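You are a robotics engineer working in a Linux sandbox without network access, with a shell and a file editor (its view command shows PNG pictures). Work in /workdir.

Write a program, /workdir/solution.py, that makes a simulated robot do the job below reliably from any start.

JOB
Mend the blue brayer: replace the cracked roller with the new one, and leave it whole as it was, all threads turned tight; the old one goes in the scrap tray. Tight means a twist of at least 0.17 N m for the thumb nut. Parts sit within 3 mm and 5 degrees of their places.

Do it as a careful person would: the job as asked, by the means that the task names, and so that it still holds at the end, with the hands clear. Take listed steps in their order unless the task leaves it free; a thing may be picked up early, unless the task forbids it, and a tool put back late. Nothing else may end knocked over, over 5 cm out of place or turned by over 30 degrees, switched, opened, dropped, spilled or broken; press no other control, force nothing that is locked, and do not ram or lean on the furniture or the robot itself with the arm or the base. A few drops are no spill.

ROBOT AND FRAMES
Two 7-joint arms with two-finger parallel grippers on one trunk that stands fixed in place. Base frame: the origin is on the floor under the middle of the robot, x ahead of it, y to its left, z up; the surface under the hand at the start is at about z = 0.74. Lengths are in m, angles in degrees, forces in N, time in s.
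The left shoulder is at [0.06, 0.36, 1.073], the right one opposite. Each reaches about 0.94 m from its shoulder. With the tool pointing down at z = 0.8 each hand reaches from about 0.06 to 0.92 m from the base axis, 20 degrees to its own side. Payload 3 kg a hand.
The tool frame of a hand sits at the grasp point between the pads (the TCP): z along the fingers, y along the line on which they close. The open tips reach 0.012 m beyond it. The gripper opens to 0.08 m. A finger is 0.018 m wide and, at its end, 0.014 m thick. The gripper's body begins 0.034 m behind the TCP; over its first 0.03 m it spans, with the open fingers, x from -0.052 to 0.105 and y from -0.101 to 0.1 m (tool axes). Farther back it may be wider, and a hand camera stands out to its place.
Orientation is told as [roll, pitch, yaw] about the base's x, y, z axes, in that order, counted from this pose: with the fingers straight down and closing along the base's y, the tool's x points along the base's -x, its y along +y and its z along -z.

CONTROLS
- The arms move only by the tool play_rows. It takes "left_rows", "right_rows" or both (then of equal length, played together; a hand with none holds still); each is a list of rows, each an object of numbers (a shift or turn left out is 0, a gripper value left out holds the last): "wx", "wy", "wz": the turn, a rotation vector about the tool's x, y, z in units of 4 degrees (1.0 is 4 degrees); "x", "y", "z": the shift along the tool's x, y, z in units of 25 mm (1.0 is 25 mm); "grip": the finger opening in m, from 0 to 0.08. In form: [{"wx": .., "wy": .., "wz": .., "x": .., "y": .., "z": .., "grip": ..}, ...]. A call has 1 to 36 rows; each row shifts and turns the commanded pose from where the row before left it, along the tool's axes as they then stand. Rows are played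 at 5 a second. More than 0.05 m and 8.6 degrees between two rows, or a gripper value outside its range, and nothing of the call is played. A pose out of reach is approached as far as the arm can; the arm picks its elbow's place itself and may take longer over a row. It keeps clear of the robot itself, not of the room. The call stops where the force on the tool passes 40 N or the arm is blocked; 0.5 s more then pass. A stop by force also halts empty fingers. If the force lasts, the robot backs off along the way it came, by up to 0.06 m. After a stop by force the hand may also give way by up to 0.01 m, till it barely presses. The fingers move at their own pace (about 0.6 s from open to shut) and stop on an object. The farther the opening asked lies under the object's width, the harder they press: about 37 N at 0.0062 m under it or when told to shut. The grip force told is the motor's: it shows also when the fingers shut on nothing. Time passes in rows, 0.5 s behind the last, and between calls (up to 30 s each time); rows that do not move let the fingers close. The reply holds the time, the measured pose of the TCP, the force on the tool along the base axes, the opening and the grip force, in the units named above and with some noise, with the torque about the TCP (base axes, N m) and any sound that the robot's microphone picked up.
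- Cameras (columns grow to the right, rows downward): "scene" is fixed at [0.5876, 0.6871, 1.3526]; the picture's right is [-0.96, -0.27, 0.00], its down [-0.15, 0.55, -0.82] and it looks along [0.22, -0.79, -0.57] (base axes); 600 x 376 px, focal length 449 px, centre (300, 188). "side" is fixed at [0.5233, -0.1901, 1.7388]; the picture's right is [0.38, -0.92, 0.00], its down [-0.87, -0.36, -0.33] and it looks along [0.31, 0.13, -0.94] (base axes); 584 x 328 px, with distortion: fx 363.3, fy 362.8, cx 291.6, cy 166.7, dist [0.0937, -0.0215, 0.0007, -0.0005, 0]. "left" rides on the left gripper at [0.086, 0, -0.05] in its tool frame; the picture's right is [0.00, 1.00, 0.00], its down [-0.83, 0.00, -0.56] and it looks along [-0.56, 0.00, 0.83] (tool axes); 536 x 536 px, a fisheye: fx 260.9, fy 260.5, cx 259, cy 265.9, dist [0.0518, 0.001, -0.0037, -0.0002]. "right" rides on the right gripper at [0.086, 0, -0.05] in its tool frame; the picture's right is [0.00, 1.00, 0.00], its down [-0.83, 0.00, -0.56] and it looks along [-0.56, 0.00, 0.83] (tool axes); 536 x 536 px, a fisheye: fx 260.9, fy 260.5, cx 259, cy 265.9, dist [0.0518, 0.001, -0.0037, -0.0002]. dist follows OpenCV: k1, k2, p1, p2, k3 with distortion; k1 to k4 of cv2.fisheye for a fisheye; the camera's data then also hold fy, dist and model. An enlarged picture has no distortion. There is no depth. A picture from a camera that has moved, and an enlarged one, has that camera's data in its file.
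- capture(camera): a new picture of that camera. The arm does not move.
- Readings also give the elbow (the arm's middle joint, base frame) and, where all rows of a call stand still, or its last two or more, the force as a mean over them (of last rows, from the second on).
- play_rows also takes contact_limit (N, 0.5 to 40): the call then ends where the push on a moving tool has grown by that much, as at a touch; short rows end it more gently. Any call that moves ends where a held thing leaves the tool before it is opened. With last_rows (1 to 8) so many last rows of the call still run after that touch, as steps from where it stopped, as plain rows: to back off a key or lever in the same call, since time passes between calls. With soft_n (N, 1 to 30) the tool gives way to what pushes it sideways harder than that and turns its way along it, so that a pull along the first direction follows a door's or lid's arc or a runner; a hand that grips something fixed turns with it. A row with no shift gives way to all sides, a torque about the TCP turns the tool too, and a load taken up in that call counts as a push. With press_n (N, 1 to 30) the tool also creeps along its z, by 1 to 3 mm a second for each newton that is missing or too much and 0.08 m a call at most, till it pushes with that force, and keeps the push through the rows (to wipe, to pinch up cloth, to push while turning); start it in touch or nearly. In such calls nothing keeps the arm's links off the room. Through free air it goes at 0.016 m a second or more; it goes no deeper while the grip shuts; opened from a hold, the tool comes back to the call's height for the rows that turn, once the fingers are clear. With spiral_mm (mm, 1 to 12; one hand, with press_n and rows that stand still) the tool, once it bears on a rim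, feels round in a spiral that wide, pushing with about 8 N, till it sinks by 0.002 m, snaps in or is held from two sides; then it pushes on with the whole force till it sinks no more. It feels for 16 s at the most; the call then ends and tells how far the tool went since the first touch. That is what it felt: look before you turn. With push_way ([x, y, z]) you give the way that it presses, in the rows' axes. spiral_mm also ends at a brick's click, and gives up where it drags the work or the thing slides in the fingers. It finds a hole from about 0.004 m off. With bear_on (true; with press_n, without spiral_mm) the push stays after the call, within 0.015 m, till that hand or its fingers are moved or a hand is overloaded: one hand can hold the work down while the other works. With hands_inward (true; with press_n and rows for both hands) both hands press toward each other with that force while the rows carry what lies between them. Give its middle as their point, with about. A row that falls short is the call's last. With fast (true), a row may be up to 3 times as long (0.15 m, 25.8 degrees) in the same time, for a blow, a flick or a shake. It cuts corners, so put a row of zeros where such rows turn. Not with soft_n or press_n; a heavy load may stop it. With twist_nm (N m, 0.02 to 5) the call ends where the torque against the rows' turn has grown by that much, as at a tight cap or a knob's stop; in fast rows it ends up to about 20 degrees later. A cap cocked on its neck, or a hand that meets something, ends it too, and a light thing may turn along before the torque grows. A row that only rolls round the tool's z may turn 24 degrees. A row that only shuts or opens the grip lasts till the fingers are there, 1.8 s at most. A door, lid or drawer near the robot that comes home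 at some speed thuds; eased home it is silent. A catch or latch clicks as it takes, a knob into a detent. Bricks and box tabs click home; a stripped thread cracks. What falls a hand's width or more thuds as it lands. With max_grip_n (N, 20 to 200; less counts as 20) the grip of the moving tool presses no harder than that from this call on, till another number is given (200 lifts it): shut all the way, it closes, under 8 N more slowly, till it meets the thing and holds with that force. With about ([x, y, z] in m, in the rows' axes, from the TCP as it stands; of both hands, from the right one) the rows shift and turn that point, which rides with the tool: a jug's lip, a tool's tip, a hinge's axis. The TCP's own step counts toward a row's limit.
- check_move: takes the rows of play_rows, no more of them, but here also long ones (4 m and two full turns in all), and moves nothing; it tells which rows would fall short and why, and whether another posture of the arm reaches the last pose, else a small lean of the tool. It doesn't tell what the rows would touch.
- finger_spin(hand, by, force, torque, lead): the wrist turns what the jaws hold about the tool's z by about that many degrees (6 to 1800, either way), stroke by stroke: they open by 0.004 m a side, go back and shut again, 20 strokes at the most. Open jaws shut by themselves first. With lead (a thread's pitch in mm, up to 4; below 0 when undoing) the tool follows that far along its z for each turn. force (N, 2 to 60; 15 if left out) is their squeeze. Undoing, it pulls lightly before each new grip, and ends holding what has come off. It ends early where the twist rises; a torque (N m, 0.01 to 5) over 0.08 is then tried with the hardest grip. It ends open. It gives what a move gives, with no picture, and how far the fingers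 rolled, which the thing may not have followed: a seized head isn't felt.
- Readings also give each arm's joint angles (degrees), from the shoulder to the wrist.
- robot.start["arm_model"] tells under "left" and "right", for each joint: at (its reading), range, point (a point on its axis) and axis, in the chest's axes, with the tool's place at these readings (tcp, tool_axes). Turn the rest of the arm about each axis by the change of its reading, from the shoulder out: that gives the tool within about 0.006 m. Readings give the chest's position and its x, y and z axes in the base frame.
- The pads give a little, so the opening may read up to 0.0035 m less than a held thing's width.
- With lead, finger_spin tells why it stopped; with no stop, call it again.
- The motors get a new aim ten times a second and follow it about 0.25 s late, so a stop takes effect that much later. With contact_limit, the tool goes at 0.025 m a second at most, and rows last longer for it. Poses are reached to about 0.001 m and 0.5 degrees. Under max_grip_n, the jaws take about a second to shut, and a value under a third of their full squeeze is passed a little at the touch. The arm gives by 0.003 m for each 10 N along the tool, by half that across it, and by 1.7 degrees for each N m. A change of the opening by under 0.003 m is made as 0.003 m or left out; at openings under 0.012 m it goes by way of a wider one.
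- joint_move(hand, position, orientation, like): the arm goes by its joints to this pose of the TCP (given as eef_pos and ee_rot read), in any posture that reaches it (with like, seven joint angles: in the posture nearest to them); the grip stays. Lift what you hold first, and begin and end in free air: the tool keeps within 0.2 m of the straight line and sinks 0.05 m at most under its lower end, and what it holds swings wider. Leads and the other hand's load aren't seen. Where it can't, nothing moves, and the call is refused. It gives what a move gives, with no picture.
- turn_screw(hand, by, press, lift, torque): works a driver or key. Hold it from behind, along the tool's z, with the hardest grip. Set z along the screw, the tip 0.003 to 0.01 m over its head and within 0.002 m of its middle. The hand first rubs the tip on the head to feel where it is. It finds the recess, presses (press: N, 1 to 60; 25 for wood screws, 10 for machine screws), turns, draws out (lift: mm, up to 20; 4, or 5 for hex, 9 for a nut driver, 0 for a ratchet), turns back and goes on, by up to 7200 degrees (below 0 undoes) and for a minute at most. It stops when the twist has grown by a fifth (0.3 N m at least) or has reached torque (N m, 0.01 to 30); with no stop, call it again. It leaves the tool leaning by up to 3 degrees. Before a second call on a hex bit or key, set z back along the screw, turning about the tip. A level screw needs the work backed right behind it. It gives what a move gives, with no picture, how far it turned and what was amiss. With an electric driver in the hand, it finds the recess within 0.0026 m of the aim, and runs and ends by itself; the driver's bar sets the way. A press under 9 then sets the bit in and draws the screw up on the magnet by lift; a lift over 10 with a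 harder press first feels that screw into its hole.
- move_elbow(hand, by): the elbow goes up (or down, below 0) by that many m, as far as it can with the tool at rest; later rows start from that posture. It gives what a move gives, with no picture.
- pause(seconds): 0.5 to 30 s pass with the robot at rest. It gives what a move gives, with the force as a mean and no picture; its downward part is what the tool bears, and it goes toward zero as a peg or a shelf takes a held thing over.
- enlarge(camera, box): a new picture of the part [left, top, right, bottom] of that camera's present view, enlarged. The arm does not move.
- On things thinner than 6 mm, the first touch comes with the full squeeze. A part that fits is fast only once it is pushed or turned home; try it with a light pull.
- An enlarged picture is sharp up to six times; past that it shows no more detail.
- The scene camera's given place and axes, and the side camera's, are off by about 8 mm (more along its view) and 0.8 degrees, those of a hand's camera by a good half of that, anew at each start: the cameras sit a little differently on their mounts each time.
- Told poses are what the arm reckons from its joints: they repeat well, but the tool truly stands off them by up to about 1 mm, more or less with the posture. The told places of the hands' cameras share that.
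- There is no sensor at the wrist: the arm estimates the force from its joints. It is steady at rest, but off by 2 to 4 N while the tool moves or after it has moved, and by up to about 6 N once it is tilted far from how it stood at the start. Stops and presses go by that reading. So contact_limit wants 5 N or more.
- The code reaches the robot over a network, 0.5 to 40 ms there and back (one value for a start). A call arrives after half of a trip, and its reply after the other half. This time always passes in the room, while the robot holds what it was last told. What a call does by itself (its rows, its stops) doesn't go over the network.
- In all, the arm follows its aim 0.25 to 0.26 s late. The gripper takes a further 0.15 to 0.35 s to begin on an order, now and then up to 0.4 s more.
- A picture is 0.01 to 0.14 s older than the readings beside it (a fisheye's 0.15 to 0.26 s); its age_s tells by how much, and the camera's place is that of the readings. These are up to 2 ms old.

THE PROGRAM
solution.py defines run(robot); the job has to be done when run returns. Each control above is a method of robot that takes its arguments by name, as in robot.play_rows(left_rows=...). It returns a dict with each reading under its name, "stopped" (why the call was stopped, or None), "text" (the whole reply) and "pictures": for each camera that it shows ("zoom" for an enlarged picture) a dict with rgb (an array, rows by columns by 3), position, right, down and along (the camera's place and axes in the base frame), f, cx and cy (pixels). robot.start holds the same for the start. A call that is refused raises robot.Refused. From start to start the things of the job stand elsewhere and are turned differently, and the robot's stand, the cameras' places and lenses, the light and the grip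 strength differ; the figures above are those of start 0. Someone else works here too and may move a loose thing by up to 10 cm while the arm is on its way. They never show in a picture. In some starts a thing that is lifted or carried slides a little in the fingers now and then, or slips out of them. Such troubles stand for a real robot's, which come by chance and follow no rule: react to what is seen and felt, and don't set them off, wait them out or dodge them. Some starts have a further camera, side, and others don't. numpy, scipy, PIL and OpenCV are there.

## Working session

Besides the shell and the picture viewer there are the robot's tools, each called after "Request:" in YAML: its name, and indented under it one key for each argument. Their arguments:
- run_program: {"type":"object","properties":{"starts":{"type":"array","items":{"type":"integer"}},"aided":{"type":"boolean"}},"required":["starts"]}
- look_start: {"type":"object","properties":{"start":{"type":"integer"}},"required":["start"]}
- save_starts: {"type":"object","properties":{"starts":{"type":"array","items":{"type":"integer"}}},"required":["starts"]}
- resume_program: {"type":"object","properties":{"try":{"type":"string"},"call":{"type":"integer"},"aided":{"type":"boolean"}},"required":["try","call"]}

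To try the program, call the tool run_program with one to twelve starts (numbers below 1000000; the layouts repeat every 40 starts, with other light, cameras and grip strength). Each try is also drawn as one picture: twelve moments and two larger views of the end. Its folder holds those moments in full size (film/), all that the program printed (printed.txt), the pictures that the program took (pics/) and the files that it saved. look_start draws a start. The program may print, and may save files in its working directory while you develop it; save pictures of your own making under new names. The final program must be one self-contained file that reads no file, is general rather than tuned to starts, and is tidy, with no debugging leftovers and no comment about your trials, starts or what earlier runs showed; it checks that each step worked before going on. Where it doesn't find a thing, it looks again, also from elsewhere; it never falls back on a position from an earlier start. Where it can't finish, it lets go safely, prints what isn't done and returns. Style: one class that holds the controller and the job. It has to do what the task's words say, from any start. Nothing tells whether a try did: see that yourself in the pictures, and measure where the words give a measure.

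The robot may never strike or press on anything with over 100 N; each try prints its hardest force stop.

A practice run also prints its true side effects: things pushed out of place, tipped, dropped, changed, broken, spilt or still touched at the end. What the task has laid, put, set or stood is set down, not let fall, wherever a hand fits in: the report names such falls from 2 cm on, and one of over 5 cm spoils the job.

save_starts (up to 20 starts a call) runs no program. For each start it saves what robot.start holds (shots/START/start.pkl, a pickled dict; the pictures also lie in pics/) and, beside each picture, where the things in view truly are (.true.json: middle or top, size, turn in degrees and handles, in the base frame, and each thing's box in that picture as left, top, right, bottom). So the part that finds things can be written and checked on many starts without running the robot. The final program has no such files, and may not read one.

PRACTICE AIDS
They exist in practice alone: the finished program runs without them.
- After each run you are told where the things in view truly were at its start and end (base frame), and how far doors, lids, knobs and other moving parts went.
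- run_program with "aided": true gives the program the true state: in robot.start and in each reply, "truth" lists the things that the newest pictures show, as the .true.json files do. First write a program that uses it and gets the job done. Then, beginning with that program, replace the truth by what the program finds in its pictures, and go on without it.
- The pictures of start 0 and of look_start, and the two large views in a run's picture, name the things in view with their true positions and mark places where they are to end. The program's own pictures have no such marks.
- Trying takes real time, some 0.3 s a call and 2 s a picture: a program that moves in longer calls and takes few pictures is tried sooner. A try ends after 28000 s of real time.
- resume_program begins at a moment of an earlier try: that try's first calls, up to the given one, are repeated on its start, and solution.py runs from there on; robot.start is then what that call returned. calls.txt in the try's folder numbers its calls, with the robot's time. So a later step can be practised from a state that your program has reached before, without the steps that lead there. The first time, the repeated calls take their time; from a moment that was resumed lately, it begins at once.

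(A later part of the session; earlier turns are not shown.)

```bash
cd /workdir/src; cat find.py parts.py plan.py
```

```text
from fit import *

CELL = 0.003
GROUND = np.stack(np.meshgrid(np.arange(0.3, 1.26, CELL), np.arange(-0.72, 0.72, CELL), indexing="ij"), -1)
GROUND = np.dstack([GROUND, np.full(GROUND.shape[:2], TABLE)])


def plan_view(view):
    """The picture laid on the table: its brightness and blueness against the table's, and its edges' directions."""
    pixels = project(view.lens, carry(inverse(view.camera), GROUND))
    fine = sample(view.image, cv2.resize(pixels, None, fx=2, fy=2))
    gx, gy = (cv2.Sobel(fine, cv2.CV_32F, *order, scale=1 / 8) for order in ((0, 1), (1, 0)))
    edges = np.dstack([(gy * gy - gx * gx).sum(-1), -2 * (gx * gy).sum(-1)])
    power = np.linalg.norm(edges, axis=-1)
    edges /= (np.maximum(power, 2 * cv2.GaussianBlur(power, (0, 0), 2.5)) + 0.01 ** 2)[..., None]
    edges = cv2.resize(cv2.GaussianBlur(edges, (0, 0), 1), None, fx=0.5, fy=0.5)
    seen = in_picture(view, GROUND.reshape(-1, 3)).reshape(GROUND.shape[:2])
    colour = np.log(sample(cv2.GaussianBlur(view.rgb.astype(np.float32), (0, 0), 1.5), pixels) + 8)
    nearby = np.linalg.norm(GROUND - view.camera[:3, 3] - (0.1, 0, 0), axis=-1)[seen]
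    colour -= np.median(colour[seen][nearby < np.percentile(nearby, 25)], axis=0)
    return SimpleNamespace(camera=view.camera, seen=seen, edges=edges[..., 0] + 1j * edges[..., 1],
                           light=colour.mean(-1), blue=colour[..., 2] - colour[..., 0])


def search(plan, clear, item, where, yaws):
    """The likeliest places of a thing that lies on the table, best first, each with its score.

    Only the clear cells of the plan view count, and the thing's origin has to be in one of the cells marked in where.
    """
    eye, patches = plan.camera[:3, 3], item.patches
    edges, tint = plan.edges * clear, np.clip(plan.blue / item.tint, -1, 1) * clear
    if len(patches):
        where = where & maximum_filter(tint > 0.6, 21)
    tile = max(8, int(0.26 * (eye[2] - TABLE) / CELL))
    cells, stride = np.argwhere(where), [where.shape[1], 1]
    turned = [(yaw, turn("z", yaw) @ item.rest) for yaw in yaws]

    @functools.lru_cache(maxsize=None)
    def marks(way):
        points, tangents = outline(item.part, np.array(way) * 0.1)
        low = np.flatnonzero(carry(item.rest, points)[:, 2] < 0.06)
        low = low[::1 + len(low) // 200]
        return len(low), np.r_[points[low], points[low] + 1e-3 * tangents[low], patches[:, :3]]

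    found = []
    for key in np.unique(cells // tile, axis=0):
        mine = cells[np.all(cells // tile == key, axis=1)]
        centre = np.round(mine.mean(0)).astype(int)
        origin = GROUND[tuple(centre)]
        for yaw, lying in turned:
            way = (eye - origin) @ lying[:3, :3]
            count, points = marks(tuple(np.round(4 * way / np.linalg.norm(way))))
            points = carry(lying, points) + origin
            scale = (eye[2] - TABLE) / (eye[2] - points[:, 2])
            shadow = eye[:2] + (points[:, :2] - eye[:2]) * scale[:, None]
            runs = (shadow[count:2 * count] - shadow[:count]) @ [1, 1j]
            weights = np.conj(runs ** 2) / (np.abs(runs) + 1e-9) / np.abs(runs).sum()
            shifts = np.round((mine - centre) * scale.mean()).astype(int)
            at = np.round((shadow - GROUND[0, 0, :2]) / CELL).astype(int) @ stride + (shifts @ stride)[:, None]
            score = (2 * np.einsum("sn,n", edges.take(at[:, :count], mode="clip"), weights).real
                     + np.einsum("sn,n", tint.take(at[:, 2 * count:], mode="clip"), patches[:, 3]))
            found.append((score.max(), *(origin[:2] + shifts[score.argmax()] * CELL / scale.mean()), yaw))
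    kept = []
    for score, x, y, yaw in sorted(found, reverse=True):
        if len(kept) < 5 and all(math.hypot(x - k[1], y - k[2]) > 0.015 or abs(wrap(yaw - k[3])) > 20 for k in kept):
            kept.append((score, x, y, yaw))
    return [(score, flat(x, y, yaw) @ item.rest) for score, x, y, yaw in kept]
from geo import *

# ---------------------------------------------------------------- the hand and the things on the table

HAND_SOLIDS = [box(-21, 21, -102, 102, -110, -33), box(-53, -29, -18, 18, -83, -45), rod(2, -270, -110, 47)]
HAND = shape(HAND_SOLIDS + [box(76, 113, -18, 18, -87, -48), box(21, 76, -18, 18, -100, -70)], pitch=0.008)


@functools.lru_cache(maxsize=None)
def jaws(millimetres):
    """The two fingers at this opening."""
    half, solids = millimetres / 2, []
    for side in (-1, 1):
        solids += [box(-10, 10, side * half, side * (half + 15), -12, 12.5),
                   box(-11, 11, side * (half + 4), side * (half + 28), -34, -10)]
    return shape(solids, pitch=0.005)


# The brayer's axes: the origin on the table midway between the studs, x along the roller, y along the handle.
FRAME = [box(-65, 65, -12.6, 12.6, 22, 36), *pair(53.3, 65, -37.4, -12.6, 17, 36),
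         *pair(53.3, 65, -46.3, -37.4, 17, 27), *pair(53.3, 65, -57.5, -46.3, 17, 36),
         *pair(53.5, 64.7, -56.5, -45, 0, 17), *pair(53.5, 64.7, 0.3, 11, 0, 22),
         rod(2, 36, 51.8, 3, -50), rod(2, 36, 51.8, 3, 50), rod(1, 12.6, 30.7, 8, 0, 27.4)]
HANDLE = [rod(1, 30.7, 142, 13.7, 0, 27.4)]
ROLLER = shape([rod(0, -49.5, 49.5, 21.9), rod(0, -51, 51, 20.5), rod(0, -64, 64, 3.4)])
KEEPER = shape([box(-64.8, 64.8, -12.7, 12.4, 0, 5.1), *pair(53.3, 64.8, -56.7, -12.7, 0, 5.1),
                box(-12.9, 12.9, -10.4, 2.6, 5.1, 19.7)], [rod(2, 0, 5.1, 3.4, -50), rod(2, 0, 5.1, 3.4, 50)])
NUT = shape([rod(2, 6.5, 15, 12.75), rod(2, 15, 16, 11.7), rod(2, 0, 6.5, 8.4)], [rod(2, 0, 16, 3.3)], 0.0012)
CRADLE = shape([box(-65, 65, -63, 63, 0, 6), *pair(53.3, 65, -63, 63, 6, 27), *pair(53.3, 65, -63, -44.5, 27, 36),
                *pair(53.3, 65, -35.5, 35.5, 27, 36), *pair(53.3, 65, 44.5, 63, 27, 36)])
TRAY = shape([box(-88, 88, -58, 58, 0, 4), *pair(87, 90, -57, 57, 0, 30), box(-87, 87, 57, 60, 0, 30),
              box(-87, 87, -60, -57, 0, 30)], pitch=0.004)
BOARD = shape([box(0, 2, -210, 210, 0, 297)], pitch=0.005)

ROLLER_RADIUS = 0.0219
HOLD = pose((0, 0.122, 0.026)) @ turn("x", -20) @ upright((0, 0, 0), -90)     # the left tool on the handle
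NUT_LEVEL = 0.022           # height of the right tool over a nut's seat while it turns the nut
STROKE = 120                # degrees that a nut is turned between two grips
FREE_RISE = 0.006           # a nut that has left its thread rests this high over its seat
STROKES_TO_FREE = 19


def grip(point, yaw, lean, depth):
    """A tool pose in a part's axes that stops short of the point by depth, leaning about its closing line."""
    return backed(upright(point, yaw) @ turn("y", lean), depth)


def patch(weight, solid):
    """Points on a flat box and just round it, weighted so that they sum up how its colour stands out."""
    wide = solid.half > 0
    inner = np.stack(np.meshgrid(*[np.linspace(-h, h, 7) if h else [0.0] for h in solid.half]), -1).reshape(-1, 3)
    border = inner[np.any(np.abs(inner[:, wide]) > 0.99 * solid.half[wide], axis=1)]
    outer = border / np.maximum(solid.half, 1e-9) * (solid.half + 0.012)
    weights = np.r_[np.full(len(inner), weight / len(inner)), np.full(len(outer), -weight / len(outer))]
    return np.c_[solid.mid + np.r_[0.85 * inner, outer], weights]


def thing(name, part, bulk=None, tint=1.0, patches=(), period=360, rest=np.eye(4), spins=(np.eye(4),),
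          slack=(4, 4, 0, 0, 0, 3), **more):
    """Something on the table.

    part is the outline that pictures show, bulk what is to be kept clear of, tint how much bluer than the table its
    patches are. It lies in the pose rest, looks alike after period degrees, and is as good after any of its spins.
    """
    return SimpleNamespace(name=name, part=part, bulk=shape(bulk or part.solids, pitch=0.006), tint=tint, period=period,
                           patches=np.concatenate([np.zeros((0, 4)), *(patch(*p) for p in patches)]), rest=rest,
                           spins=spins, slack=slack, place=None, mounted=False, **more)


def roller(name, tint):
    """The first grips are those that also suit the brayer, where the hand leans away from the bar."""
    return thing(name, ROLLER, tint=tint, patches=[(1, box(-51, 51, -22, 22, 0, 0))], period=180,
                 rest=pose((0, 0, ROLLER_RADIUS)), slack=(4, 4, 4, 0, 3, 3), width=0.043, opening=0.056,
                 spins=[turn("x", roll) @ turn("z", yaw) for roll in (0, -12, 12, -25, 25, -36, 36) for yaw in (0, 180)],
                 grips=[grip((x, 0, 0), 0, lean, 0.006) for lean in (0, -15, 15, 30, 45) for x in (0, -0.02, 0.02, -0.036)],
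                 seat=pose((0, -0.042, 0.031)), seat_spin=turn("x", 25), seat_grips=3, hovers=(0.034, 0.013), sunk=0.0025)


def lug_grips(height):
    return [grip((0, -0.004, height + 0.0125), yaw, lean, 0.008) for lean in (0, -18, 18, 35) for yaw in (90, 270)]


def keeper():
    return thing("keeper plate", KEEPER, tint=0.18, width=0.0253, opening=0.036, grips=lug_grips(0),
                 patches=[(0.6, box(-65, 65, -12, 12, 5, 5)), *((0.2, arm) for arm in pair(54, 64, -56, -26, 5, 5))],
                 seat=pose((0, 0, 0.036)), seat_spin=np.eye(4), seat_grips=1, hovers=(0.026, 0.0185), sunk=0.0025)


def nut(name, x, first_yaw):
    """first_yaw is where a stroke begins, in the brayer's axes, so that the right hand stays clear of the left."""
    return thing(name, NUT, tint=-0.3, patches=[(1, box(-9, 9, -9, 9, 12, 12))], period=1, width=0.024, opening=0.036,
                 slack=(4, 4, 0, 0, 0, 0),
                 spins=[turn("z", yaw) for yaw in range(0, 360, 30)], first_yaw=first_yaw,
                 grips=[grip((0, 0, 0.011), 0, lean, depth) for lean, depth in ((0, 0.0105), (-15, 0.008), (30, 0.008))],
                 seat=pose((x, 0, 0.041)), seat_spin=turn("z", 90), seat_grips=1, hovers=(0.02, 0.013), sunk=0.008)


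def brayer():
    return thing("brayer", shape(FRAME), tint=0.18, width=0.0253, opening=0.036, grips=lug_grips(0.036),
                 patches=[(0.5, box(-65, 65, -64, 6, 36, 36)), (-0.3, box(-11, 11, 50, 140, 27, 27)),
                          *((-0.15, top) for top in pair(40, 60, -10, 10, 52, 52))])


def fixtures():
    return (thing("instruction board", BOARD, [box(-3, 40, -225, 225, -10, 305)], 0.15,
                  [(1, box(0, 0, -210, 210, 0, 40))], rest=turn("y", 27), slack=(4, 15, 3, 1, 0.5, 2)),
            thing("scrap tray", TRAY, tint=-0.25, patches=[(1, box(-90, 90, -60, 60, 15, 15))], period=180),
            thing("roller cradle", CRADLE, period=180))
from geo import *

# ---------------------------------------------------------------- the arms

SIDE = {"left": 1, "right": -1}
OTHER = {"left": "right", "right": "left"}
SHOULDER = {hand: np.array([0.06, 0.36 * side, 1.073]) for hand, side in SIDE.items()}
REST = {hand: upright((0.45, 0.42 * side, 1.0), 0) for hand, side in SIDE.items()}
LOOKOUTS = {hand: [upright((x, y * side, z), yaw * side) for x, y, z, yaw in (
    (0.70, 0.20, 1.0, 0), (0.66, 0.40, 0.98, 15), (0.72, 0.03, 0.99, -20), (0.58, 0.25, 0.95, 0), (0.72, 0.28, 0.93, -70))]
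    for hand, side in SIDE.items()}
HOVER = 0.045               # the hand takes its last look this far from a grip
TRIES = 6


def middle_yaw(hand, point):
    """The yaw at which the wrist is midway between its stops."""
    way = point - SHOULDER[hand]
    return math.degrees(math.atan2(way[1], way[0])) - 45 * SIDE[hand]


def lean_and_yaw(hand, tool):
    """The tool's lean as a rotation vector, and its yaw counted within the wrist's range."""
    up = -tool[:3, 2]
    sine = math.hypot(up[0], up[1])
    lean = np.array([-up[1], up[0], 0]) * math.atan2(sine, up[2]) / max(sine, 1e-9)
    yaw, middle = math.degrees(math.atan2(-tool[1, 0] - tool[0, 1], tool[1, 1] - tool[0, 0])), middle_yaw(hand, tool[:3, 3])
    return lean, middle + wrap(yaw - middle)


def reaches(hand, tool, spare=0.0):
    inward = SHOULDER[hand] - backed(tool, 0.207)[:3, 3]
    across = inward - (inward @ tool[:3, 2]) * tool[:3, 2]
    stretch = np.linalg.norm(inward - 0.088 * across / np.linalg.norm(across))
    return stretch < 0.697 - spare and abs(lean_and_yaw(hand, tool)[1] - middle_yaw(hand, tool[:3, 3])) < 145


def awkwardness(hand, tool):
    lean, yaw = lean_and_yaw(hand, tool)
    return 0.6 * np.linalg.norm(lean) + abs(yaw - middle_yaw(hand, tool[:3, 3]) - 45 * SIDE[hand]) / 1500


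def line(hand, a, b, step):
    """Tool poses from a, not included, straight to b, no two farther apart than one row may take."""
    (lean0, yaw0), (lean1, yaw1) = lean_and_yaw(hand, a), lean_and_yaw(hand, b)
    swing = abs(yaw1 - yaw0) + math.degrees(np.linalg.norm(lean1 - lean0))
    count = max(1, math.ceil(max(apart(a, b)[0] / step, swing / 8) - 1e-6))
    return [pose(a[:3, 3] + t * (b[:3, 3] - a[:3, 3]), Rotation.from_rotvec(lean0 + t * (lean1 - lean0)).as_matrix())
            @ upright((0, 0, 0), yaw0 + t * (yaw1 - yaw0)) for t in np.arange(1, count + 1) / count]


def row(a, b):
    step = offset(a, b)
    return dict(zip(("x", "y", "z", "wx", "wy", "wz"), np.r_[step[:3] / 0.025, np.degrees(step[3:]) / 4].tolist()))


def rolls(degrees, step=24):
    """Rows that add so many degrees to the yaw of an upright tool."""
    count = math.ceil(abs(degrees) / step)
    return [{"wz": -degrees / count / 4} for _ in range(count)]


def hand_bodies(tool, opening):
    return [(HAND, tool), (jaws(round(1000 * opening)), tool)]


def lowest(bodies):
    """Height of the lowest point of these placed shapes over the table."""
    return min((body.points @ at[2, :3]).min() + at[2, 3] for body, at in bodies) - TABLE


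def least_gap(bodies, others):
    return min((gap_between(*body, *other) for body in bodies for other in others), default=0.04)
```

```bash
cd /workdir/src; sed -n 1,360p main.py
```

```text
from find import *
from parts import *
from plan import *


class Mender:
    """Drives both arms through the job and keeps track of where everything is."""

    def __init__(self, robot):
        self.robot, self.readings = robot, dict(robot.start)
        self.lens, self.eye = {}, {}
        self.correction = {hand: np.eye(4) for hand in SIDE}        # how each hand's camera truly sits on its mount
        self.table = {"front": 0.45, "right": -0.6}
        self.board, self.tray, self.cradle = fixtures()
        self.brayer, self.keeper = brayer(), keeper()
        self.old, self.new = roller("cracked roller", 0.2), roller("new roller", 0.55)
        self.nuts = [nut("near thumb nut", -0.05, 5), nut("far thumb nut", 0.05, 55)]
        self.parts = [self.old, self.new, self.keeper, *self.nuts]
        self.things = [self.board, self.tray, self.brayer, *self.parts, self.cradle]
        for part in (self.old, self.keeper, *self.nuts):
            self.mount(part, True)
        self.load = self.carrier = self.grasp = None                # what is carried, by which hand, its place in it
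        self.steadied = False                                       # the left hand holds the brayer's handle
        self.home = self.bench = None                               # where the brayer was found, where it is mended

    # ------------------------------------------------------------ readings and motion

    def call(self, control, **arguments):
        reply = getattr(self.robot, control)(**arguments)
        self.readings.update(reply)
        if self.load:
            self.load.place = self.tool(self.carrier) @ self.grasp
        return reply

    def tool(self, hand):
        turned = Rotation.from_euler("xyz", self.readings[hand + "_ee_rot"], degrees=True)
        return pose(self.readings[hand + "_eef_pos"], turned.as_matrix() @ DOWN)

    def gap(self, hand):
        return self.readings[hand + "_finger_gap"]

    def play(self, hand, rows, **options):
        """Plays the rows and tells why they were stopped, if they were. A steadying hand gets rows that stand still."""
        for first in range(0, len(rows), 36):
            some = rows[first:first + 36]
            still = {"left_rows": [{}] * len(some)} if self.steadied else {}
            stopped = self.call("play_rows", **{**still, hand + "_rows": some}, **options)["stopped"]
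            if stopped:
                return stopped
        return None

    def glide(self, hand, goals, step, **options):
        """Goes in straight lines through the goals."""
        path = [self.tool(hand)]
        for goal in goals:
            path += line(hand, path[-1], goal, step)
        return self.play(hand, [row(a, b) for a, b in zip(path, path[1:])], **options)

    def steer(self, hand, goal):
        """Makes a short move as exactly as the arm can."""
        for _ in range(3):
            shift, angle = apart(self.tool(hand), goal)
            if (shift < 0.0004 and angle < 0.3) or self.glide(hand, [goal], 0.008):
                break

    def ease(self, hand, goal):
        """Goes slowly to the goal or till something bears; tells how far short it ended."""
        for _ in range(2):
            stopped = self.glide(hand, [goal], 0.004, contact_limit=9)
            short = apart(self.tool(hand), goal)[0]
            if not stopped or short < 0.0025 or self.slipped():
                break
        return short

    def set_jaws(self, hand, opening):
        if abs(self.gap(hand) - opening) > 0.0025:
            self.play(hand, [{"grip": opening}])

    def route(self, hand, goal):
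        """Tool poses that lead to the goal, no higher than is needed to clear what lies on the way."""
        others = self.obstacles(self.load) + hand_bodies(self.tool(OTHER[hand]), self.gap(OTHER[hand]))
        margin = 0.006 if self.load else 0.012
        path = [self.tool(hand)] + line(hand, self.tool(hand), goal, 0.02 if self.load else 0.04)
        levels = []
        for tool in path:
            for lift in np.arange(0, 0.25, 0.005):
                bodies = hand_bodies(raised(tool, lift), self.gap(hand))
                if self.load:
                    bodies.append((self.load.bulk, raised(tool, lift) @ self.grasp))
                if lowest(bodies) > margin and least_gap(bodies, others) > margin:
                    break
            else:
                raise RuntimeError(f"the {hand} hand finds no free way")
            levels.append(tool[2, 3] + lift)
        path = [raised(tool, level - tool[2, 3]) for tool, level in zip(path, maximum_filter1d(levels, 3))]
        return [path[0], *path, path[-1], goal]

    def travel(self, hand, goal):
        """Moves one hand through free air, the other being out of the way. False if its load slips out."""
        other = OTHER[hand]
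        if not self.steadied and goal is not REST[hand] and apart(self.tool(other), REST[other])[0] > 0.03:
            self.travel(other, REST[other])
        for _ in range(3):
            if apart(self.tool(hand), goal)[0] < 0.004 and apart(self.tool(hand), goal)[1] < 2:
                return True
            stopped = self.glide(hand, self.route(hand, goal), 0.025 if self.load else 0.048)
            if self.slipped():
                return False
            if stopped:
                self.glide(hand, [raised(self.tool(hand), 0.02)], 0.01)
        if apart(self.tool(hand), goal)[0] > 0.004:
            raise RuntimeError(f"the {hand} hand is held up on its way")
        return True

    def slipped(self):
        return bool(self.load) and self.gap(self.carrier) < self.load.width - 0.005

    def free_hands(self):
        return ["right"] if self.steadied else ["right", "left"]

    # ------------------------------------------------------------ seeing

    def as_view(self, hand, picture):
        camera = pose(picture["position"], np.c_[picture["right"], picture["down"], picture["along"]])
        fingers = [(HAND_SOLIDS + jaws(round(1000 * self.gap(h))).solids, self.tool(h)) for h in SIDE]
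        return SimpleNamespace(lens=picture, rgb=picture["rgb"], image=edge_image(picture["rgb"]),
                               camera=camera @ self.correction[hand], fingers=fingers, screens=fingers)

    def capture(self, hand):
        self.call("pause", seconds=0.5)
        view = self.as_view(hand, self.call("capture", camera=hand)["pictures"][hand])
        self.lens[hand] = view.lens
        self.eye[hand] = inverse(self.tool(hand)) @ view.camera
        return view

    def look(self, hand, points):
        """Enlarged pictures of these points: several, where they spread too wide for one."""
        self.call("pause", seconds=0.5)
        size = self.lens[hand]["rgb"].shape[0] - 1
        pixels = project(self.lens[hand], carry(inverse(self.tool(hand) @ self.eye[hand]), points))
        groups, views = [np.clip(pixels, 0, size)], []
        while groups:
            group = groups.pop()
            middle, spread = (group.min(0) + group.max(0)) / 2, np.ptp(group, axis=0)
            if spread.max() > 240:
                beyond = group[:, spread.argmax()] > middle[spread.argmax()]
                groups += [group[beyond], group[~beyond]]
                continue
            half = max(spread.max() / 2 + 25, 50)
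            middle = np.clip(middle, half, size - half)
            corners = [int(v) for v in (*(middle - half), *(middle + half))]
            views.append(self.as_view(hand, self.call("enlarge", camera=hand, box=corners)["pictures"]["zoom"]))
        return views

    def screen(self, views, item):
        """Notes in the views what may hide the item."""
        for view in views:
            view.screens = view.fingers + [(body.solids, at) for body, at in self.obstacles(item)]

    def match(self, views, item, slack, pivot=None):
        """Corrects the item's place from the views; tells whether they show it."""
        self.screen(views, item)
        place, share = fit(views, item.part, item.place, slack, pivot)
        if share < 0.62:
            place, share = max((place, share), fit(views, item.part, item.place, 2.5 * np.array(slack), pivot),
                               key=lambda result: result[1])
        if share > 0.45:
            item.place = place
        return share > 0.45

    def observe(self, hand, item):
        return self.match(self.look(hand, carry(item.place, item.part.points)), item, item.slack)

    def spot(self, hand, view, plan, item):
        """Searches one picture for the item, and confirms the find in enlarged ones."""
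        self.screen([view], item)
        clear = minimum_filter(in_picture(view, GROUND.reshape(-1, 3)).reshape(plan.seen.shape), 3)
        where = maximum_filter(clear, 15) & (GROUND[..., 0] > self.table["front"]) & (GROUND[..., 0] < 1.08)
        where &= (GROUND[..., 1] > self.table["right"] - 0.1) & (GROUND[..., 1] < 0.55)
        step = math.degrees(0.0055 / item.part.bounds.half.max())
        yaws = np.arange(-50, 50, step) if item is self.board else np.arange(0, item.period, step)
        finds = [(score, *fit([view], item.part, place, 1.5 * np.array(item.slack)))
                 for score, place in search(plan, clear, item, where, yaws) if score > (0.9 if len(item.patches) else 0.2)]
        for _, item.place, share in sorted(finds, key=lambda find: -find[0] - 2 * find[2])[:3]:
            if share > 0.5 if item is self.board else self.observe(hand, item):
                return True
        item.place = None
        return False

    def measure_table(self, plan):
        """Finds the table's near edge and its right one, or how far the picture shows that it goes."""
        top = minimum_filter(plan.seen & (plan.light > -0.55), 3)
        ahead = np.abs(GROUND[0, :, 1] - plan.camera[1, 3]) < 0.15
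        self.table["front"] = np.median(GROUND[top[:, ahead].argmax(0), 0, 0])
        beside = np.abs(GROUND[:, 0, 0] - self.table["front"] - 0.15) < 0.1
        self.table["right"] = np.median(GROUND[0, top[beside].argmax(1), 1])

    def survey(self, items, hands=None):
        """Looks for the items from one lookout after another till all are found."""
        for item in items:
            item.place = None
        for index in range(len(LOOKOUTS["right"])):
            for hand in hands or self.free_hands():
                missing = [item for item in items if item.place is None]
                lookout = LOOKOUTS[hand][index]
                if missing and self.hand_room(hand, lookout, 0.08) > 0.03:
                    self.travel(hand, lookout)
                    view = self.capture(hand)
                    plan = plan_view(view)
                    if hand == "right" and index == 0:
                        self.measure_table(plan)
                    for item in missing:
                        self.spot(hand, view, plan, item)

    def find(self, item, hands=None):
        self.survey([item], hands)
        if item.place is None:
            raise RuntimeError(f"the {item.name} is nowhere to be seen")

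    def calibrate(self, hand):
        """Finds how the hand's camera sits on its mount, by looking at the brayer from three sides."""
        item, sides = self.brayer, []
        for turned in (-80, 0, 80):
            above = carry(item.place, (0, -0.02, 0.11))
            for back in np.arange(0, 0.4, 0.01):
                tool = upright(above + back * (SHOULDER[hand] - above), middle_yaw(hand, above) + turned)
                if reaches(hand, tool) and self.hand_room(hand, tool, self.gap(hand)) > 0.02:
                    self.travel(hand, tool)
                    if hand not in self.lens:
                        self.capture(hand)
                    sides.append(self.look(hand, carry(item.place, item.part.points)))
                    self.screen(sides[-1], item)
                    break
        for slack in ((7, 7, 5, 1, 1, 3), (2, 2, 2, 0.7, 0.7, 1)):
            seen = [(views, *fit(views, item.part, item.place, slack)) for views in sides]
            seen = [(views, place) for views, place, share in seen if share > 0.45]
            if len(seen) < 2:
                return False
            place, correction = agree(seen, item.part, item.place, self.correction[hand])
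            for view in (view for views in sides for view in views):
                view.camera = view.camera @ correction
            item.place, self.correction[hand] = place, self.correction[hand] @ correction
            self.eye[hand] = self.eye[hand] @ correction
        return len(seen) == len(sides)

    def calibrate_surely(self, hand):
        for _ in range(3):
            if self.calibrate(hand):
                return
            self.find(self.brayer)
        raise RuntimeError(f"the {hand} camera does not show the brayer clearly")

    # ------------------------------------------------------------ planning

    def mount(self, part, mounted):
        """Counts a part as one with the brayer, or as a thing of its own."""
        part.mounted = mounted
        part.place = None if mounted else self.brayer.place @ part.seat
        solids = FRAME + [solid for p in self.parts if p.mounted for solid in shifted(p.part.solids, p.seat)]
        self.brayer.part, self.brayer.bulk = shape(solids), shape(solids + HANDLE, pitch=0.006)

    def obstacles(self, *ignored):
        return [(item.bulk, item.place) for item in self.things
                if item.place is not None and all(item is not other for other in ignored)]

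    def hand_room(self, hand, tool, opening, *ignored):
        """The room that a hand has in this pose. The other hand counts where it will stay."""
        other = hand_bodies(self.tool("left"), self.gap("left")) if self.steadied else []
        bodies = hand_bodies(tool, opening)
        return least_gap(bodies, self.obstacles(*ignored) + other) if lowest(bodies) > 0.002 else 0

    def on_table(self, item, place, margin):
        points = carry(place, item.bulk.points)
        return points[:, 0].min() > self.table["front"] + margin and points[:, 1].min() > self.table["right"] + margin

    def ways(self, item, place, among=None):
        """The hands and grips that suit the item at this place (None: in its seat), each with its best tool pose.

        among narrows the choice to the hands and grips of other ways, whose costs then add. The cheapest comes first.
        """
        if among is None:
            grips = item.grips if place is not None else item.grips[:item.seat_grips]
            among = [SimpleNamespace(hand=hand, grip=g, cost=5 * abs(g[0, 3]))
                     for hand in (self.free_hands() if place is not None else ["right"]) for g in grips]
        if place is None:
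            return [SimpleNamespace(hand=way.hand, grip=way.grip, cost=way.cost, tool=self.seat_of(item) @ way.grip)
                    for way in among if way.hand == "right" and any(way.grip is g for g in item.grips[:item.seat_grips])]
        found = []
        for way in among:
            tools = [place @ spin @ way.grip for spin in item.spins]
            best = SimpleNamespace(hand=way.hand, grip=way.grip, cost=np.inf)
            for cost, tool in sorted(((way.cost + awkwardness(way.hand, t), t) for t in tools), key=lambda pair: pair[0]):
                stops = (tool, backed(tool, HOVER))
                if cost < best.cost and all(reaches(way.hand, stop) for stop in stops):
                    room = min(gap_between(HAND, tool, item.bulk, place),
                               *(self.hand_room(way.hand, stop, item.opening, item) for stop in stops))
                    cost += 60 * max(0.012 - room, 0)
                    if room > 0.0015 and cost < best.cost:
                        best.cost, best.tool = cost, tool
            if best.cost < np.inf:
                found.append(best)
        return sorted(found, key=lambda way: way.cost)

    def seat_of(self, part):
        return self.brayer.place @ part.seat @ part.seat_spin

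    def work_poses(self, bench):
        """The hands' poses, with their openings, that mending takes when the brayer stands at this place."""
        poses = [("left", bench @ HOLD, 0.05)]
        poses += [("right", bench @ p.seat @ p.seat_spin @ p.grips[0], p.opening) for p in (self.old, self.keeper)]
        return poses + [("right", bench @ part.seat @ upright((0, 0, NUT_LEVEL), part.first_yaw + turned), 0.032)
                        for part in self.nuts for turned in (0, STROKE / 2, STROKE)]

    def work_space(self, bench):
        return [(self.brayer.bulk, bench)] + [body for _, tool, opening in self.work_poses(bench)
                                              for body in hand_bodies(tool, opening)]

    def good_bench(self, bench, *ignored, spare=0.0):
        """Whether both arms can do their work with the brayer at this place."""
        return (abs(yaw_of(bench) - 5) < 17 and self.on_table(self.brayer, bench, 0.008 + spare)
                and all(reaches(hand, tool, 0.008 + spare) for hand, tool, _ in self.work_poses(bench))
                and least_gap(self.work_space(bench), self.obstacles(self.brayer, *ignored)) > 0.008 + 1.5 * spare)

    def choose_bench(self):
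        """The nearest good place for the brayer, if need be one that the new roller has to leave."""
        here = self.brayer.place
        benches = [flat(x, y, yaw) for x in np.arange(self.table["front"] + 0.08, 0.8, 0.01)
                   for y in np.arange(-0.26, 0.16, 0.01) for yaw in (-8, 0, 8, 16)]
        benches.sort(key=lambda bench: apart(here, bench)[0] + apart(here, bench)[1] / 1500)
        if self.good_bench(here):
            return here
        starts = self.ways(self.brayer, here)
        for ignored in ((), (self.new,)):
            for bench in benches:
                if self.good_bench(bench, *ignored, spare=0.005) and (ignored or self.ways(self.brayer, bench, starts)):
                    return bench
        raise RuntimeError("there is no room to mend the brayer")

    def free_spot(self, item, starts, ends):
        """A place on the table where one of the ways in starts can lay the item and one in ends can fetch it.

        It is near, and well within reach of the hand that will want the item next.
        """
        here = (item.place if item.place is not None else self.seat_of(item))[:2, 3]
        shoulder = SHOULDER["left" if item is self.old else "right"][:2]
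        busy = self.work_space(self.bench) if self.bench is not None else []
        along = yaw_of(self.bench if busy else np.eye(4))
        spots = [(math.dist(here, (x, y)) + 2 * max(math.dist(shoulder, (x, y)) - 0.7, 0) + abs(turned) / 1500, x, y, turned)
                 for x in np.arange(self.table["front"], 0.9, 0.015)
                 for y in np.arange(self.table["right"], self.bench[1, 3] if busy else 0.2, 0.015)
                 for turned in ((0, 45, -45, 90) if item.period == 180 else (0,))]
        others = self.obstacles(item)
        for room in (0.03, 0.015):
            for _, x, y, turned in sorted(spots):
                place = flat(x, y, along + turned) @ item.rest
                if (self.on_table(item, place, room) and least_gap([(item.bulk, place)], others) > room
                        and least_gap([(item.bulk, place)], busy) > room / 2):
                    laid = self.ways(item, place, starts)
                    if laid and self.ways(item, place, ends):
                        return place, next(way for way in starts if way.hand == laid[0].hand and way.grip is laid[0].grip)
```

```bash
cd /workdir/src; sed -n 360,700p main.py; cat build.py data.py dbg.py
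```

```text
                        return place, next(way for way in starts if way.hand == laid[0].hand and way.grip is laid[0].grip)
        raise RuntimeError(f"there is no room to lay the {item.name} down")

    # ------------------------------------------------------------ handling

    def close_on(self, hand, tool, width, opening):
        """Goes in from the last look and grips; backs out again if what it meets is not what was seen."""
        self.steer(hand, backed(tool, HOVER))
        if self.ease(hand, tool) < 0.003:
            self.play(hand, [{"grip": 0}])
            if abs(self.gap(hand) - width) < 0.004:
                return True
        self.back_out(hand, opening)
        return False

    def back_out(self, hand, opening):
        self.load = None
        self.set_jaws(hand, opening)
        self.glide(hand, [backed(self.tool(hand), HOVER)], 0.012)

    def approach(self, hand, tool, opening, item):
        """Goes near a grip for a last look. False if the item is no longer where it was; it is then found anew."""
        before = item.place
        self.set_jaws(hand, opening)
        self.travel(hand, backed(tool, HOVER))
        if not self.observe(hand, item):
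            self.find(item)
            return False
        shift, angle = apart(before, item.place)
        return shift < 0.012 and angle < 8

    def take(self, item, way):
        """Grips the item. False if that is to be planned again."""
        if not self.approach(way.hand, way.tool, item.opening, self.brayer if item.mounted else item):
            return False
        if item.place is not None and self.cradle.place is not None and apart(item.place, self.cradle.place)[0] < 0.12:
            self.observe(way.hand, self.cradle)
        again = self.ways(item, item.place, [way])
        if not again or apart(again[0].tool, way.tool)[1] > 15:
            return False
        if not self.close_on(way.hand, again[0].tool, item.width, item.opening):
            return False
        if item.mounted:
            self.mount(item, False)
        self.load, self.carrier, self.grasp = item, way.hand, inverse(way.grip)
        return True

    def regard_load(self, *more):
        """Measures how the load sits in the fingers. The pictures, which also show the further points, are given back."""
        hand, item = self.carrier, self.load
        views = self.look(hand, np.concatenate([carry(item.place, item.part.points), *more]))
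        if self.match(views, item, (2, 1, 2, 1, 4, 1), self.tool(hand)):
            self.grasp = inverse(self.tool(hand)) @ item.place
        return views

    def retrieve(self):
        """Finds what has slipped out of the fingers."""
        hand, item = self.carrier, self.load
        self.back_out(hand, item.opening)
        self.find(item)
        return False

    def lay(self, place):
        """Sets the load down at this place and lets go. False if it does not end up there."""
        hand, item = self.carrier, self.load
        ways = self.ways(item, place, [SimpleNamespace(hand=hand, grip=inverse(self.grasp), cost=0)])
        if not ways:
            raise RuntimeError(f"the {hand} hand cannot set the {item.name} down")
        aim = ways[0].tool @ self.grasp
        if not self.travel(hand, raised(ways[0].tool, 0.012)):
            return self.retrieve()
        self.regard_load()
        self.steer(hand, raised(aim, 0.01) @ inverse(self.grasp))
        self.ease(hand, raised(aim, -0.0015) @ inverse(self.grasp))
        self.back_out(hand, item.opening)
        item.place = place
        if not self.observe(hand, item):
            self.find(item)
        return apart(item.place, place)[0] < 0.015

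    def set_aside(self, item, ends):
        """Lays the item on a free spot from which one of the given ways can fetch it."""
        for _ in range(TRIES):
            if self.load:
                held = SimpleNamespace(hand=self.carrier, grip=inverse(self.grasp), cost=0)
                if self.lay(self.free_spot(item, [held], ends)[0]):
                    return
                continue
            starts = self.ways(item, item.place)
            starts = [way for hand in SIDE for way in [w for w in starts if w.hand == hand][:5]]
            if not starts:
                raise RuntimeError(f"no hand can get at the {item.name}")
            place, way = self.free_spot(item, starts, ends)
            if self.take(item, way) and self.lay(place):
                return
        raise RuntimeError(f"the {item.name} would not be set aside")

    def bring(self, item, goal):
        """Takes the item to the goal (None: its seat), by way of a free spot if no one grip suits both ends."""
        for _ in range(TRIES):
            ends = self.ways(item, goal)
            if not ends:
                raise RuntimeError(f"no hand can put the {item.name} where it belongs")
            starts = self.ways(item, item.place, ends)
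            if not starts:
                self.set_aside(item, ends[:12])
            elif self.take(item, starts[0]) and (self.insert() if goal is None else self.lay(goal)):
                return
        raise RuntimeError(f"the {item.name} would not go where it belongs")

    # ------------------------------------------------------------ work on the brayer

    def sight_seat(self, part, views):
        """Corrects the brayer's place from views of the part's seat."""
        return self.match(views, self.brayer, (1.5, 1.5, 0, 0, 0, 0.5), self.brayer.place @ part.seat)

    def seat_points(self, part):
        around = part.part.bounds.half + (0.012, 0.012, 0)
        return carry(self.brayer.place @ part.seat, part.part.bounds.mid + around * CORNERS)

    def insert(self):
        """Lowers the load into its seat: a roller into its slots, the keeper or a nut onto the studs."""
        part = self.load

        def over(height):
            return raised(self.seat_of(part), height) @ inverse(self.grasp)

        def height():
            return part.place[2, 3] - self.seat_of(part)[2, 3]

        if not self.travel("right", over(part.hovers[0])):
            return self.retrieve()
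        for attempt in range(4):
            for hover in part.hovers:
                self.steer("right", over(hover))
                if self.slipped():
                    return self.retrieve()
                self.sight_seat(part, self.regard_load(self.seat_points(part)))
                self.steer("right", over(hover))
            if part.part is not NUT:
                self.ease("right", over(-0.001))
            if part.part is not ROLLER and height() > part.sunk + 0.005 * (part.part is KEEPER):
                self.call("play_rows", right_rows=[{}] * 2, press_n=5, spiral_mm=3 + attempt / 2)
            if self.slipped():
                return self.retrieve()
            if height() < part.sunk:
                break
            self.glide("right", [raised(self.tool("right"), part.hovers[0] - height())], 0.006)
        else:
            raise RuntimeError(f"the {part.name} does not go into its seat")
        if part.part is NUT:
            return self.screw_down(part)
        self.back_out("right", part.opening)
        self.mount(part, True)
        return self.seated("right", part) or self.find(part)

    def seated(self, hand, part):
        """Looks whether a mounted part sits as it should; if not, it counts as loose again."""
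        views = self.look(hand, self.seat_points(part))
        self.sight_seat(part, views)
        self.mount(part, False)
        seat = part.place
        if self.match(views, part, (1, 1, 1.5, 1, 1, 1)) and apart(seat, part.place)[0] < 0.003 and apart(seat, part.place)[1] < 4:
            self.mount(part, True)
        return part.mounted

    def regrip(self, part, yaw):
        """Rows that open the right hand, centre it on a nut, roll it to this yaw in the brayer's axes and shut it."""
        tool, seat = self.tool("right"), self.brayer.place @ part.seat
        now = lean_and_yaw("right", tool)[1]
        centred = upright(raised(seat, NUT_LEVEL)[:3, 3], now)
        path = [tool] + line("right", tool, centred, 0.008)
        return [{"grip": 0.032}, *map(row, path, path[1:]), *rolls(yaw_of(seat) + yaw - now), {}, {"grip": 0}]

    def nut_rise(self, part):
        """How high a nut stands over its seat, as it looks from between the open fingers."""
        self.play("right", self.regrip(part, 90)[:-1])
        views = self.look("right", self.seat_points(part))
        rise = part.place[2, 3] - self.seat_of(part)[2, 3]
        self.sight_seat(part, views)
        part.place = raised(self.seat_of(part), rise)
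        if not self.match(views, part, (0.2, 0.2, 2, 0, 0, 0)):
            raise RuntimeError(f"the {part.name} is not on its stud")
        return part.place[2, 3] - self.seat_of(part)[2, 3]

    def unscrew(self, part):
        """Turns a nut off its stud and ends holding it."""
        on_nut = part.seat @ upright((0, 0, NUT_LEVEL), 90)
        for _ in range(TRIES):
            if self.approach("right", self.brayer.place @ on_nut, 0.032, self.brayer):
                self.steer("right", backed(self.brayer.place @ on_nut, HOVER))
                if self.ease("right", self.brayer.place @ on_nut) < 0.003:
                    break
                self.back_out("right", 0.032)
        else:
            raise RuntimeError(f"the fingers do not get round the {part.name}")
        self.mount(part, False)
        part.tight_rise = self.nut_rise(part)
        for strokes in (3, STROKES_TO_FREE - 1, 4, 4, 4, 6):
            for _ in range(strokes):
                self.play("right", self.regrip(part, part.first_yaw) + rolls(STROKE))
            if self.nut_rise(part) - part.tight_rise > FREE_RISE - 0.001 and self.lift_off(part):
                return
        raise RuntimeError(f"the {part.name} does not come off")

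    def lift_off(self, part):
        """Lifts a nut a little, and looks whether the brayer stays behind."""
        self.play("right", [{"grip": 0}])
        down = self.tool("right")
        self.load, self.carrier = part, "right"
        self.grasp = inverse(down) @ raised(self.seat_of(part), FREE_RISE)
        if self.ease("right", raised(down, 0.008)) < 0.003 and not self.slipped():
            views = self.look("right", self.seat_points(part))
            self.screen(views, self.brayer)
            seat = self.brayer.place @ part.seat
            flat_share = fit(views, self.brayer.part, self.brayer.place, (1, 1, 0, 0, 0, 0.5), seat)[1]
            if flat_share > fit(views, self.brayer.part, raised(self.brayer.place, 0.007), (1, 1, 1, 1, 1, 0.5), seat)[1]:
                return True
        self.ease("right", down)
        self.load = None
        return False

    def turn_down(self, part, step, twist):
        """Makes up to six strokes; tells whether two in a row ended at this twist."""
        resisted = 0
        for _ in range(6):
            self.play("right", self.regrip(part, part.first_yaw + STROKE) + [{"z": 0.028}] * (step > 10))
            resisted = resisted + 1 if self.play("right", rolls(-STROKE, step), twist_nm=twist) else 0
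            if resisted == 2:
                return True
        return False

    def screw_down(self, part):
        """Turns a nut that sits on its stud's tip till it is tight."""
        ahead = yaw_of(self.brayer.place) + part.first_yaw - lean_and_yaw("right", self.tool("right"))[1]
        self.play("right", [{"z": 0.028}, *rolls(ahead, 16)])
        self.load = None
        rise, twist = self.nut_rise(part) - part.tight_rise, 0.25
        for _ in range(8):
            was_down = rise < 0.0008
            tight = self.turn_down(part, 24 if rise > 0.003 else 8, twist)
            rise = self.nut_rise(part) - part.tight_rise
            if tight and rise < 0.0015:
                self.back_out("right", 0.032)
                self.mount(part, True)
                return True
            if was_down:
                twist = 0.2
        raise RuntimeError(f"the {part.name} does not get tight")

    # ------------------------------------------------------------ the job

    def look_round(self):
        self.survey([self.board, self.brayer])
        if self.brayer.place is None:
            self.find(self.brayer)
        self.calibrate_surely("left")
        self.find(self.tray, ["left", "right"])
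        self.calibrate_surely("right")
        self.survey([self.board, self.new, self.cradle])
        if self.new.place is None:
            self.find(self.new)

    def steady_brayer(self):
        """Brings the brayer and the new roller well within reach, and holds the brayer by its handle."""
        for _ in range(TRIES):
            self.bench = self.choose_bench()
            ends = self.ways(self.new, None)
            if (least_gap([(self.new.bulk, self.new.place)], self.work_space(self.bench)) < 0.008
                    or self.new.place[1, 3] > self.bench[1, 3] or not self.ways(self.new, self.new.place, ends)):
                self.set_aside(self.new, ends)
            if self.bench is not self.brayer.place:
                ways = self.ways(self.brayer, self.brayer.place, self.ways(self.brayer, self.bench))
                if ways and self.take(self.brayer, ways[0]):
                    self.home = self.home if self.home is not None else self.brayer.place
                    self.lay(self.bench)
            elif (self.approach("left", self.bench @ HOLD, 0.05, self.brayer)
                  and self.close_on("left", self.brayer.place @ HOLD, 0.0273, 0.05)):
                self.steadied = True
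                return
        raise RuntimeError("the brayer cannot be held for the work")

    def take_apart(self):
        for part in self.nuts:
            self.unscrew(part)
            self.set_aside(part, self.ways(part, None))
        for part in (self.keeper, self.old):
            self.set_aside(part, self.ways(part, None))

    def put_together(self):
        for part in (self.new, self.keeper, *self.nuts):
            self.bring(part, None)

    def release_brayer(self):
        self.travel("right", REST["right"])
        self.steadied, self.bench = False, None
        self.back_out("left", 0.05)

    def scrap_old_roller(self):
        self.find(self.tray, ["left", "right"])
        self.bring(self.old, self.tray.place @ raised(self.old.rest, 0.004))

    def put_brayer_back(self):
        if self.home is not None:
            self.bring(self.brayer, self.home)

    def withdraw(self):
        """Sets down whatever is held, lets go and takes both hands away."""
        if self.load:
            hand, item = self.carrier, self.load
            self.ease(hand, raised(self.tool(hand), -lowest([(item.bulk, item.place)])))
            self.back_out(hand, item.opening)
        if self.steadied:
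            self.back_out("right", max(self.gap("right"), 0.032))
            self.release_brayer()
        for hand in SIDE:
            self.travel(hand, REST[hand])

    def run(self):
        steps = [(self.look_round, "find the things"), (self.steady_brayer, "hold the brayer"),
                 (self.take_apart, "take the cracked roller out"), (self.put_together, "fit the new roller and tighten the nuts"),
                 (self.release_brayer, "let go of the brayer"), (self.scrap_old_roller, "put the cracked roller in the scrap tray"),
                 (self.put_brayer_back, "put the brayer back")]
        try:
            while steps:
                steps[0][0]()
                steps.pop(0)
            print("The brayer is mended and the cracked roller lies in the scrap tray.")
        except (RuntimeError, self.robot.Refused) as trouble:
            print(f"Stopped: {trouble}. Not done: {'; '.join(name for _, name in steps)}.")
        try:
            self.withdraw()
        except (RuntimeError, self.robot.Refused) as trouble:
            print(f"The hands are not fully withdrawn: {trouble}.")


def run(robot):
    Mender(robot).run()
import sys,re
out=[]
for f in sys.argv[1:]:
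    s=open('/workdir/src/'+f).read()
    s=re.sub(r'^from (geo|fit|parts|xctl|find|plan) import \*\n','',s,flags=re.M)
    out.append(s.strip('\n'))
open('/workdir/solution.py','w').write('\n\n\n'.join(out)+'\n')
from dbg import *
from parts import *
import glob,json
def truth_of(th):
    T={}
    for t in th:
        n=t['name']
        if 'centre' not in t: continue
        x,y,z=t['centre']; yaw=t['yaw']
        if n=='brayer frame': T['brayer']=flat(x,y,yaw)@pose((0,-.042,0))
        if n=='new roller': T['new']=flat(x,y,yaw,z)
        if n=='scrap tray': T['tray']=flat(x,y,yaw+90)
        if n=='roller cradle': T['cradle']=flat(x,y,yaw)
        if n=='leaflet': T['board']=flat(x,y,yaw+90)@pose((-.0965,0,0))
    return T
def raw_view(pic,tool,gap):
    return SimpleNamespace(lens=pic,rgb=pic['rgb'],image=edge_image(pic['rgb']),camera=campose(pic),screens=[(parts.gripper(gap),tool)],tool=tool)
def scenes(which='both'):
    extra={}
    out=[]
    for d in sorted(glob.glob('/workdir/runs/023_start*')):
        V={};th=[]
        for h in ('left','right'):
            pic,tool,gap,t=load(d+'/survey_%s.pkl'%h,h); V[h]=raw_view(pic,tool,gap); th+=t
        n=int(d.split('start')[1]); extra[n%40]=th
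        if which!='start': out.append((n,V,truth_of(th)))
    if which!='survey':
        for s in range(40):
            st=pickle.load(open(f'/workdir/shots/{s}/start.pkl','rb')); th=list(extra.get(s,[]))
            for f in glob.glob(f'/workdir/shots/{s}/pics/*.true.json'): th+=json.load(open(f))['things']
            V={h:raw_view(st['pictures'][h],pose(st[h+'_eef_pos'],DOWN),.08) for h in ('left','right')}
            out.append((s,V,truth_of(th)))
    return out
import pickle,sys
import numpy as np, cv2
from geo import *
def load(path,hand='right'):
    d=pickle.load(open(path,'rb')); pic=d['pic']; L=d['last']
    tool=pose(L[hand+'_eef_pos'],Rotation.from_euler('xyz',L[hand+'_ee_rot'],degrees=True).as_matrix()@DOWN)
    return pic,tool,L[hand+'_finger_gap'],d['truth']
def campose(pic): return pose(pic['position'],np.c_[pic['right'],pic['down'],pic['along']])
from fit import *
import parts
def mkview(path,hand='right',corr=np.eye(4),screens=()):
    pic,tool,gap,truth=load(path,hand)
    return SimpleNamespace(lens=pic,rgb=pic['rgb'],image=edge_image(pic['rgb']),camera=campose(pic)@corr,screens=[(parts.gripper(gap),tool)]+list(screens),tool=tool,truth=truth)
def overlay(view,items,k=2,crop=None):
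    im=cv2.resize(view.rgb[...,::-1],None,fx=k,fy=k,interpolation=cv2.INTER_CUBIC).copy(); allp=[]
    for part,place in items:
        p,t=in_sight(view,part,place)
        px=project(view.lens,carry(inverse(view.camera)@place,p)); allp.append(px)
        for q in px: cv2.circle(im,tuple(np.round(((q+0.5)*k-0.5)*16).astype(int)),16,(0,0,255),-1,cv2.LINE_AA,4)
    if crop and len(np.concatenate(allp)):
        a=np.concatenate(allp)*k; lo=np.maximum(a.min(0)-crop,0).astype(int); hi=(a.max(0)+crop).astype(int); im=im[lo[1]:hi[1],lo[0]:hi[0]]
    return im
def sheet(name,ims,cols,H=None):
    if H: ims=[cv2.resize(i,None,fx=H/max(i.shape[:2]),fy=H/max(i.shape[:2]),interpolation=cv2.INTER_AREA) for i in ims]
    h=max(i.shape[0] for i in ims); w=max(i.shape[1] for i in ims)
    out=np.zeros((h*math.ceil(len(ims)/cols),w*cols,3),np.uint8)
    for n,i in enumerate(ims): out[n//cols*h:n//cols*h+i.shape[0],n%cols*w:n%cols*w+i.shape[1]]=i
    cv2.imwrite('/workdir/view/'+name,out)
def show(p): return '%s mm  rpy %s'%(np.round(p[:3,3]*1000,2),np.round(Rotation.from_matrix(p[:3,:3]).as_euler('xyz',degrees=True),2))
np.set_printoptions(suppress=True,precision=2,linewidth=200)
```

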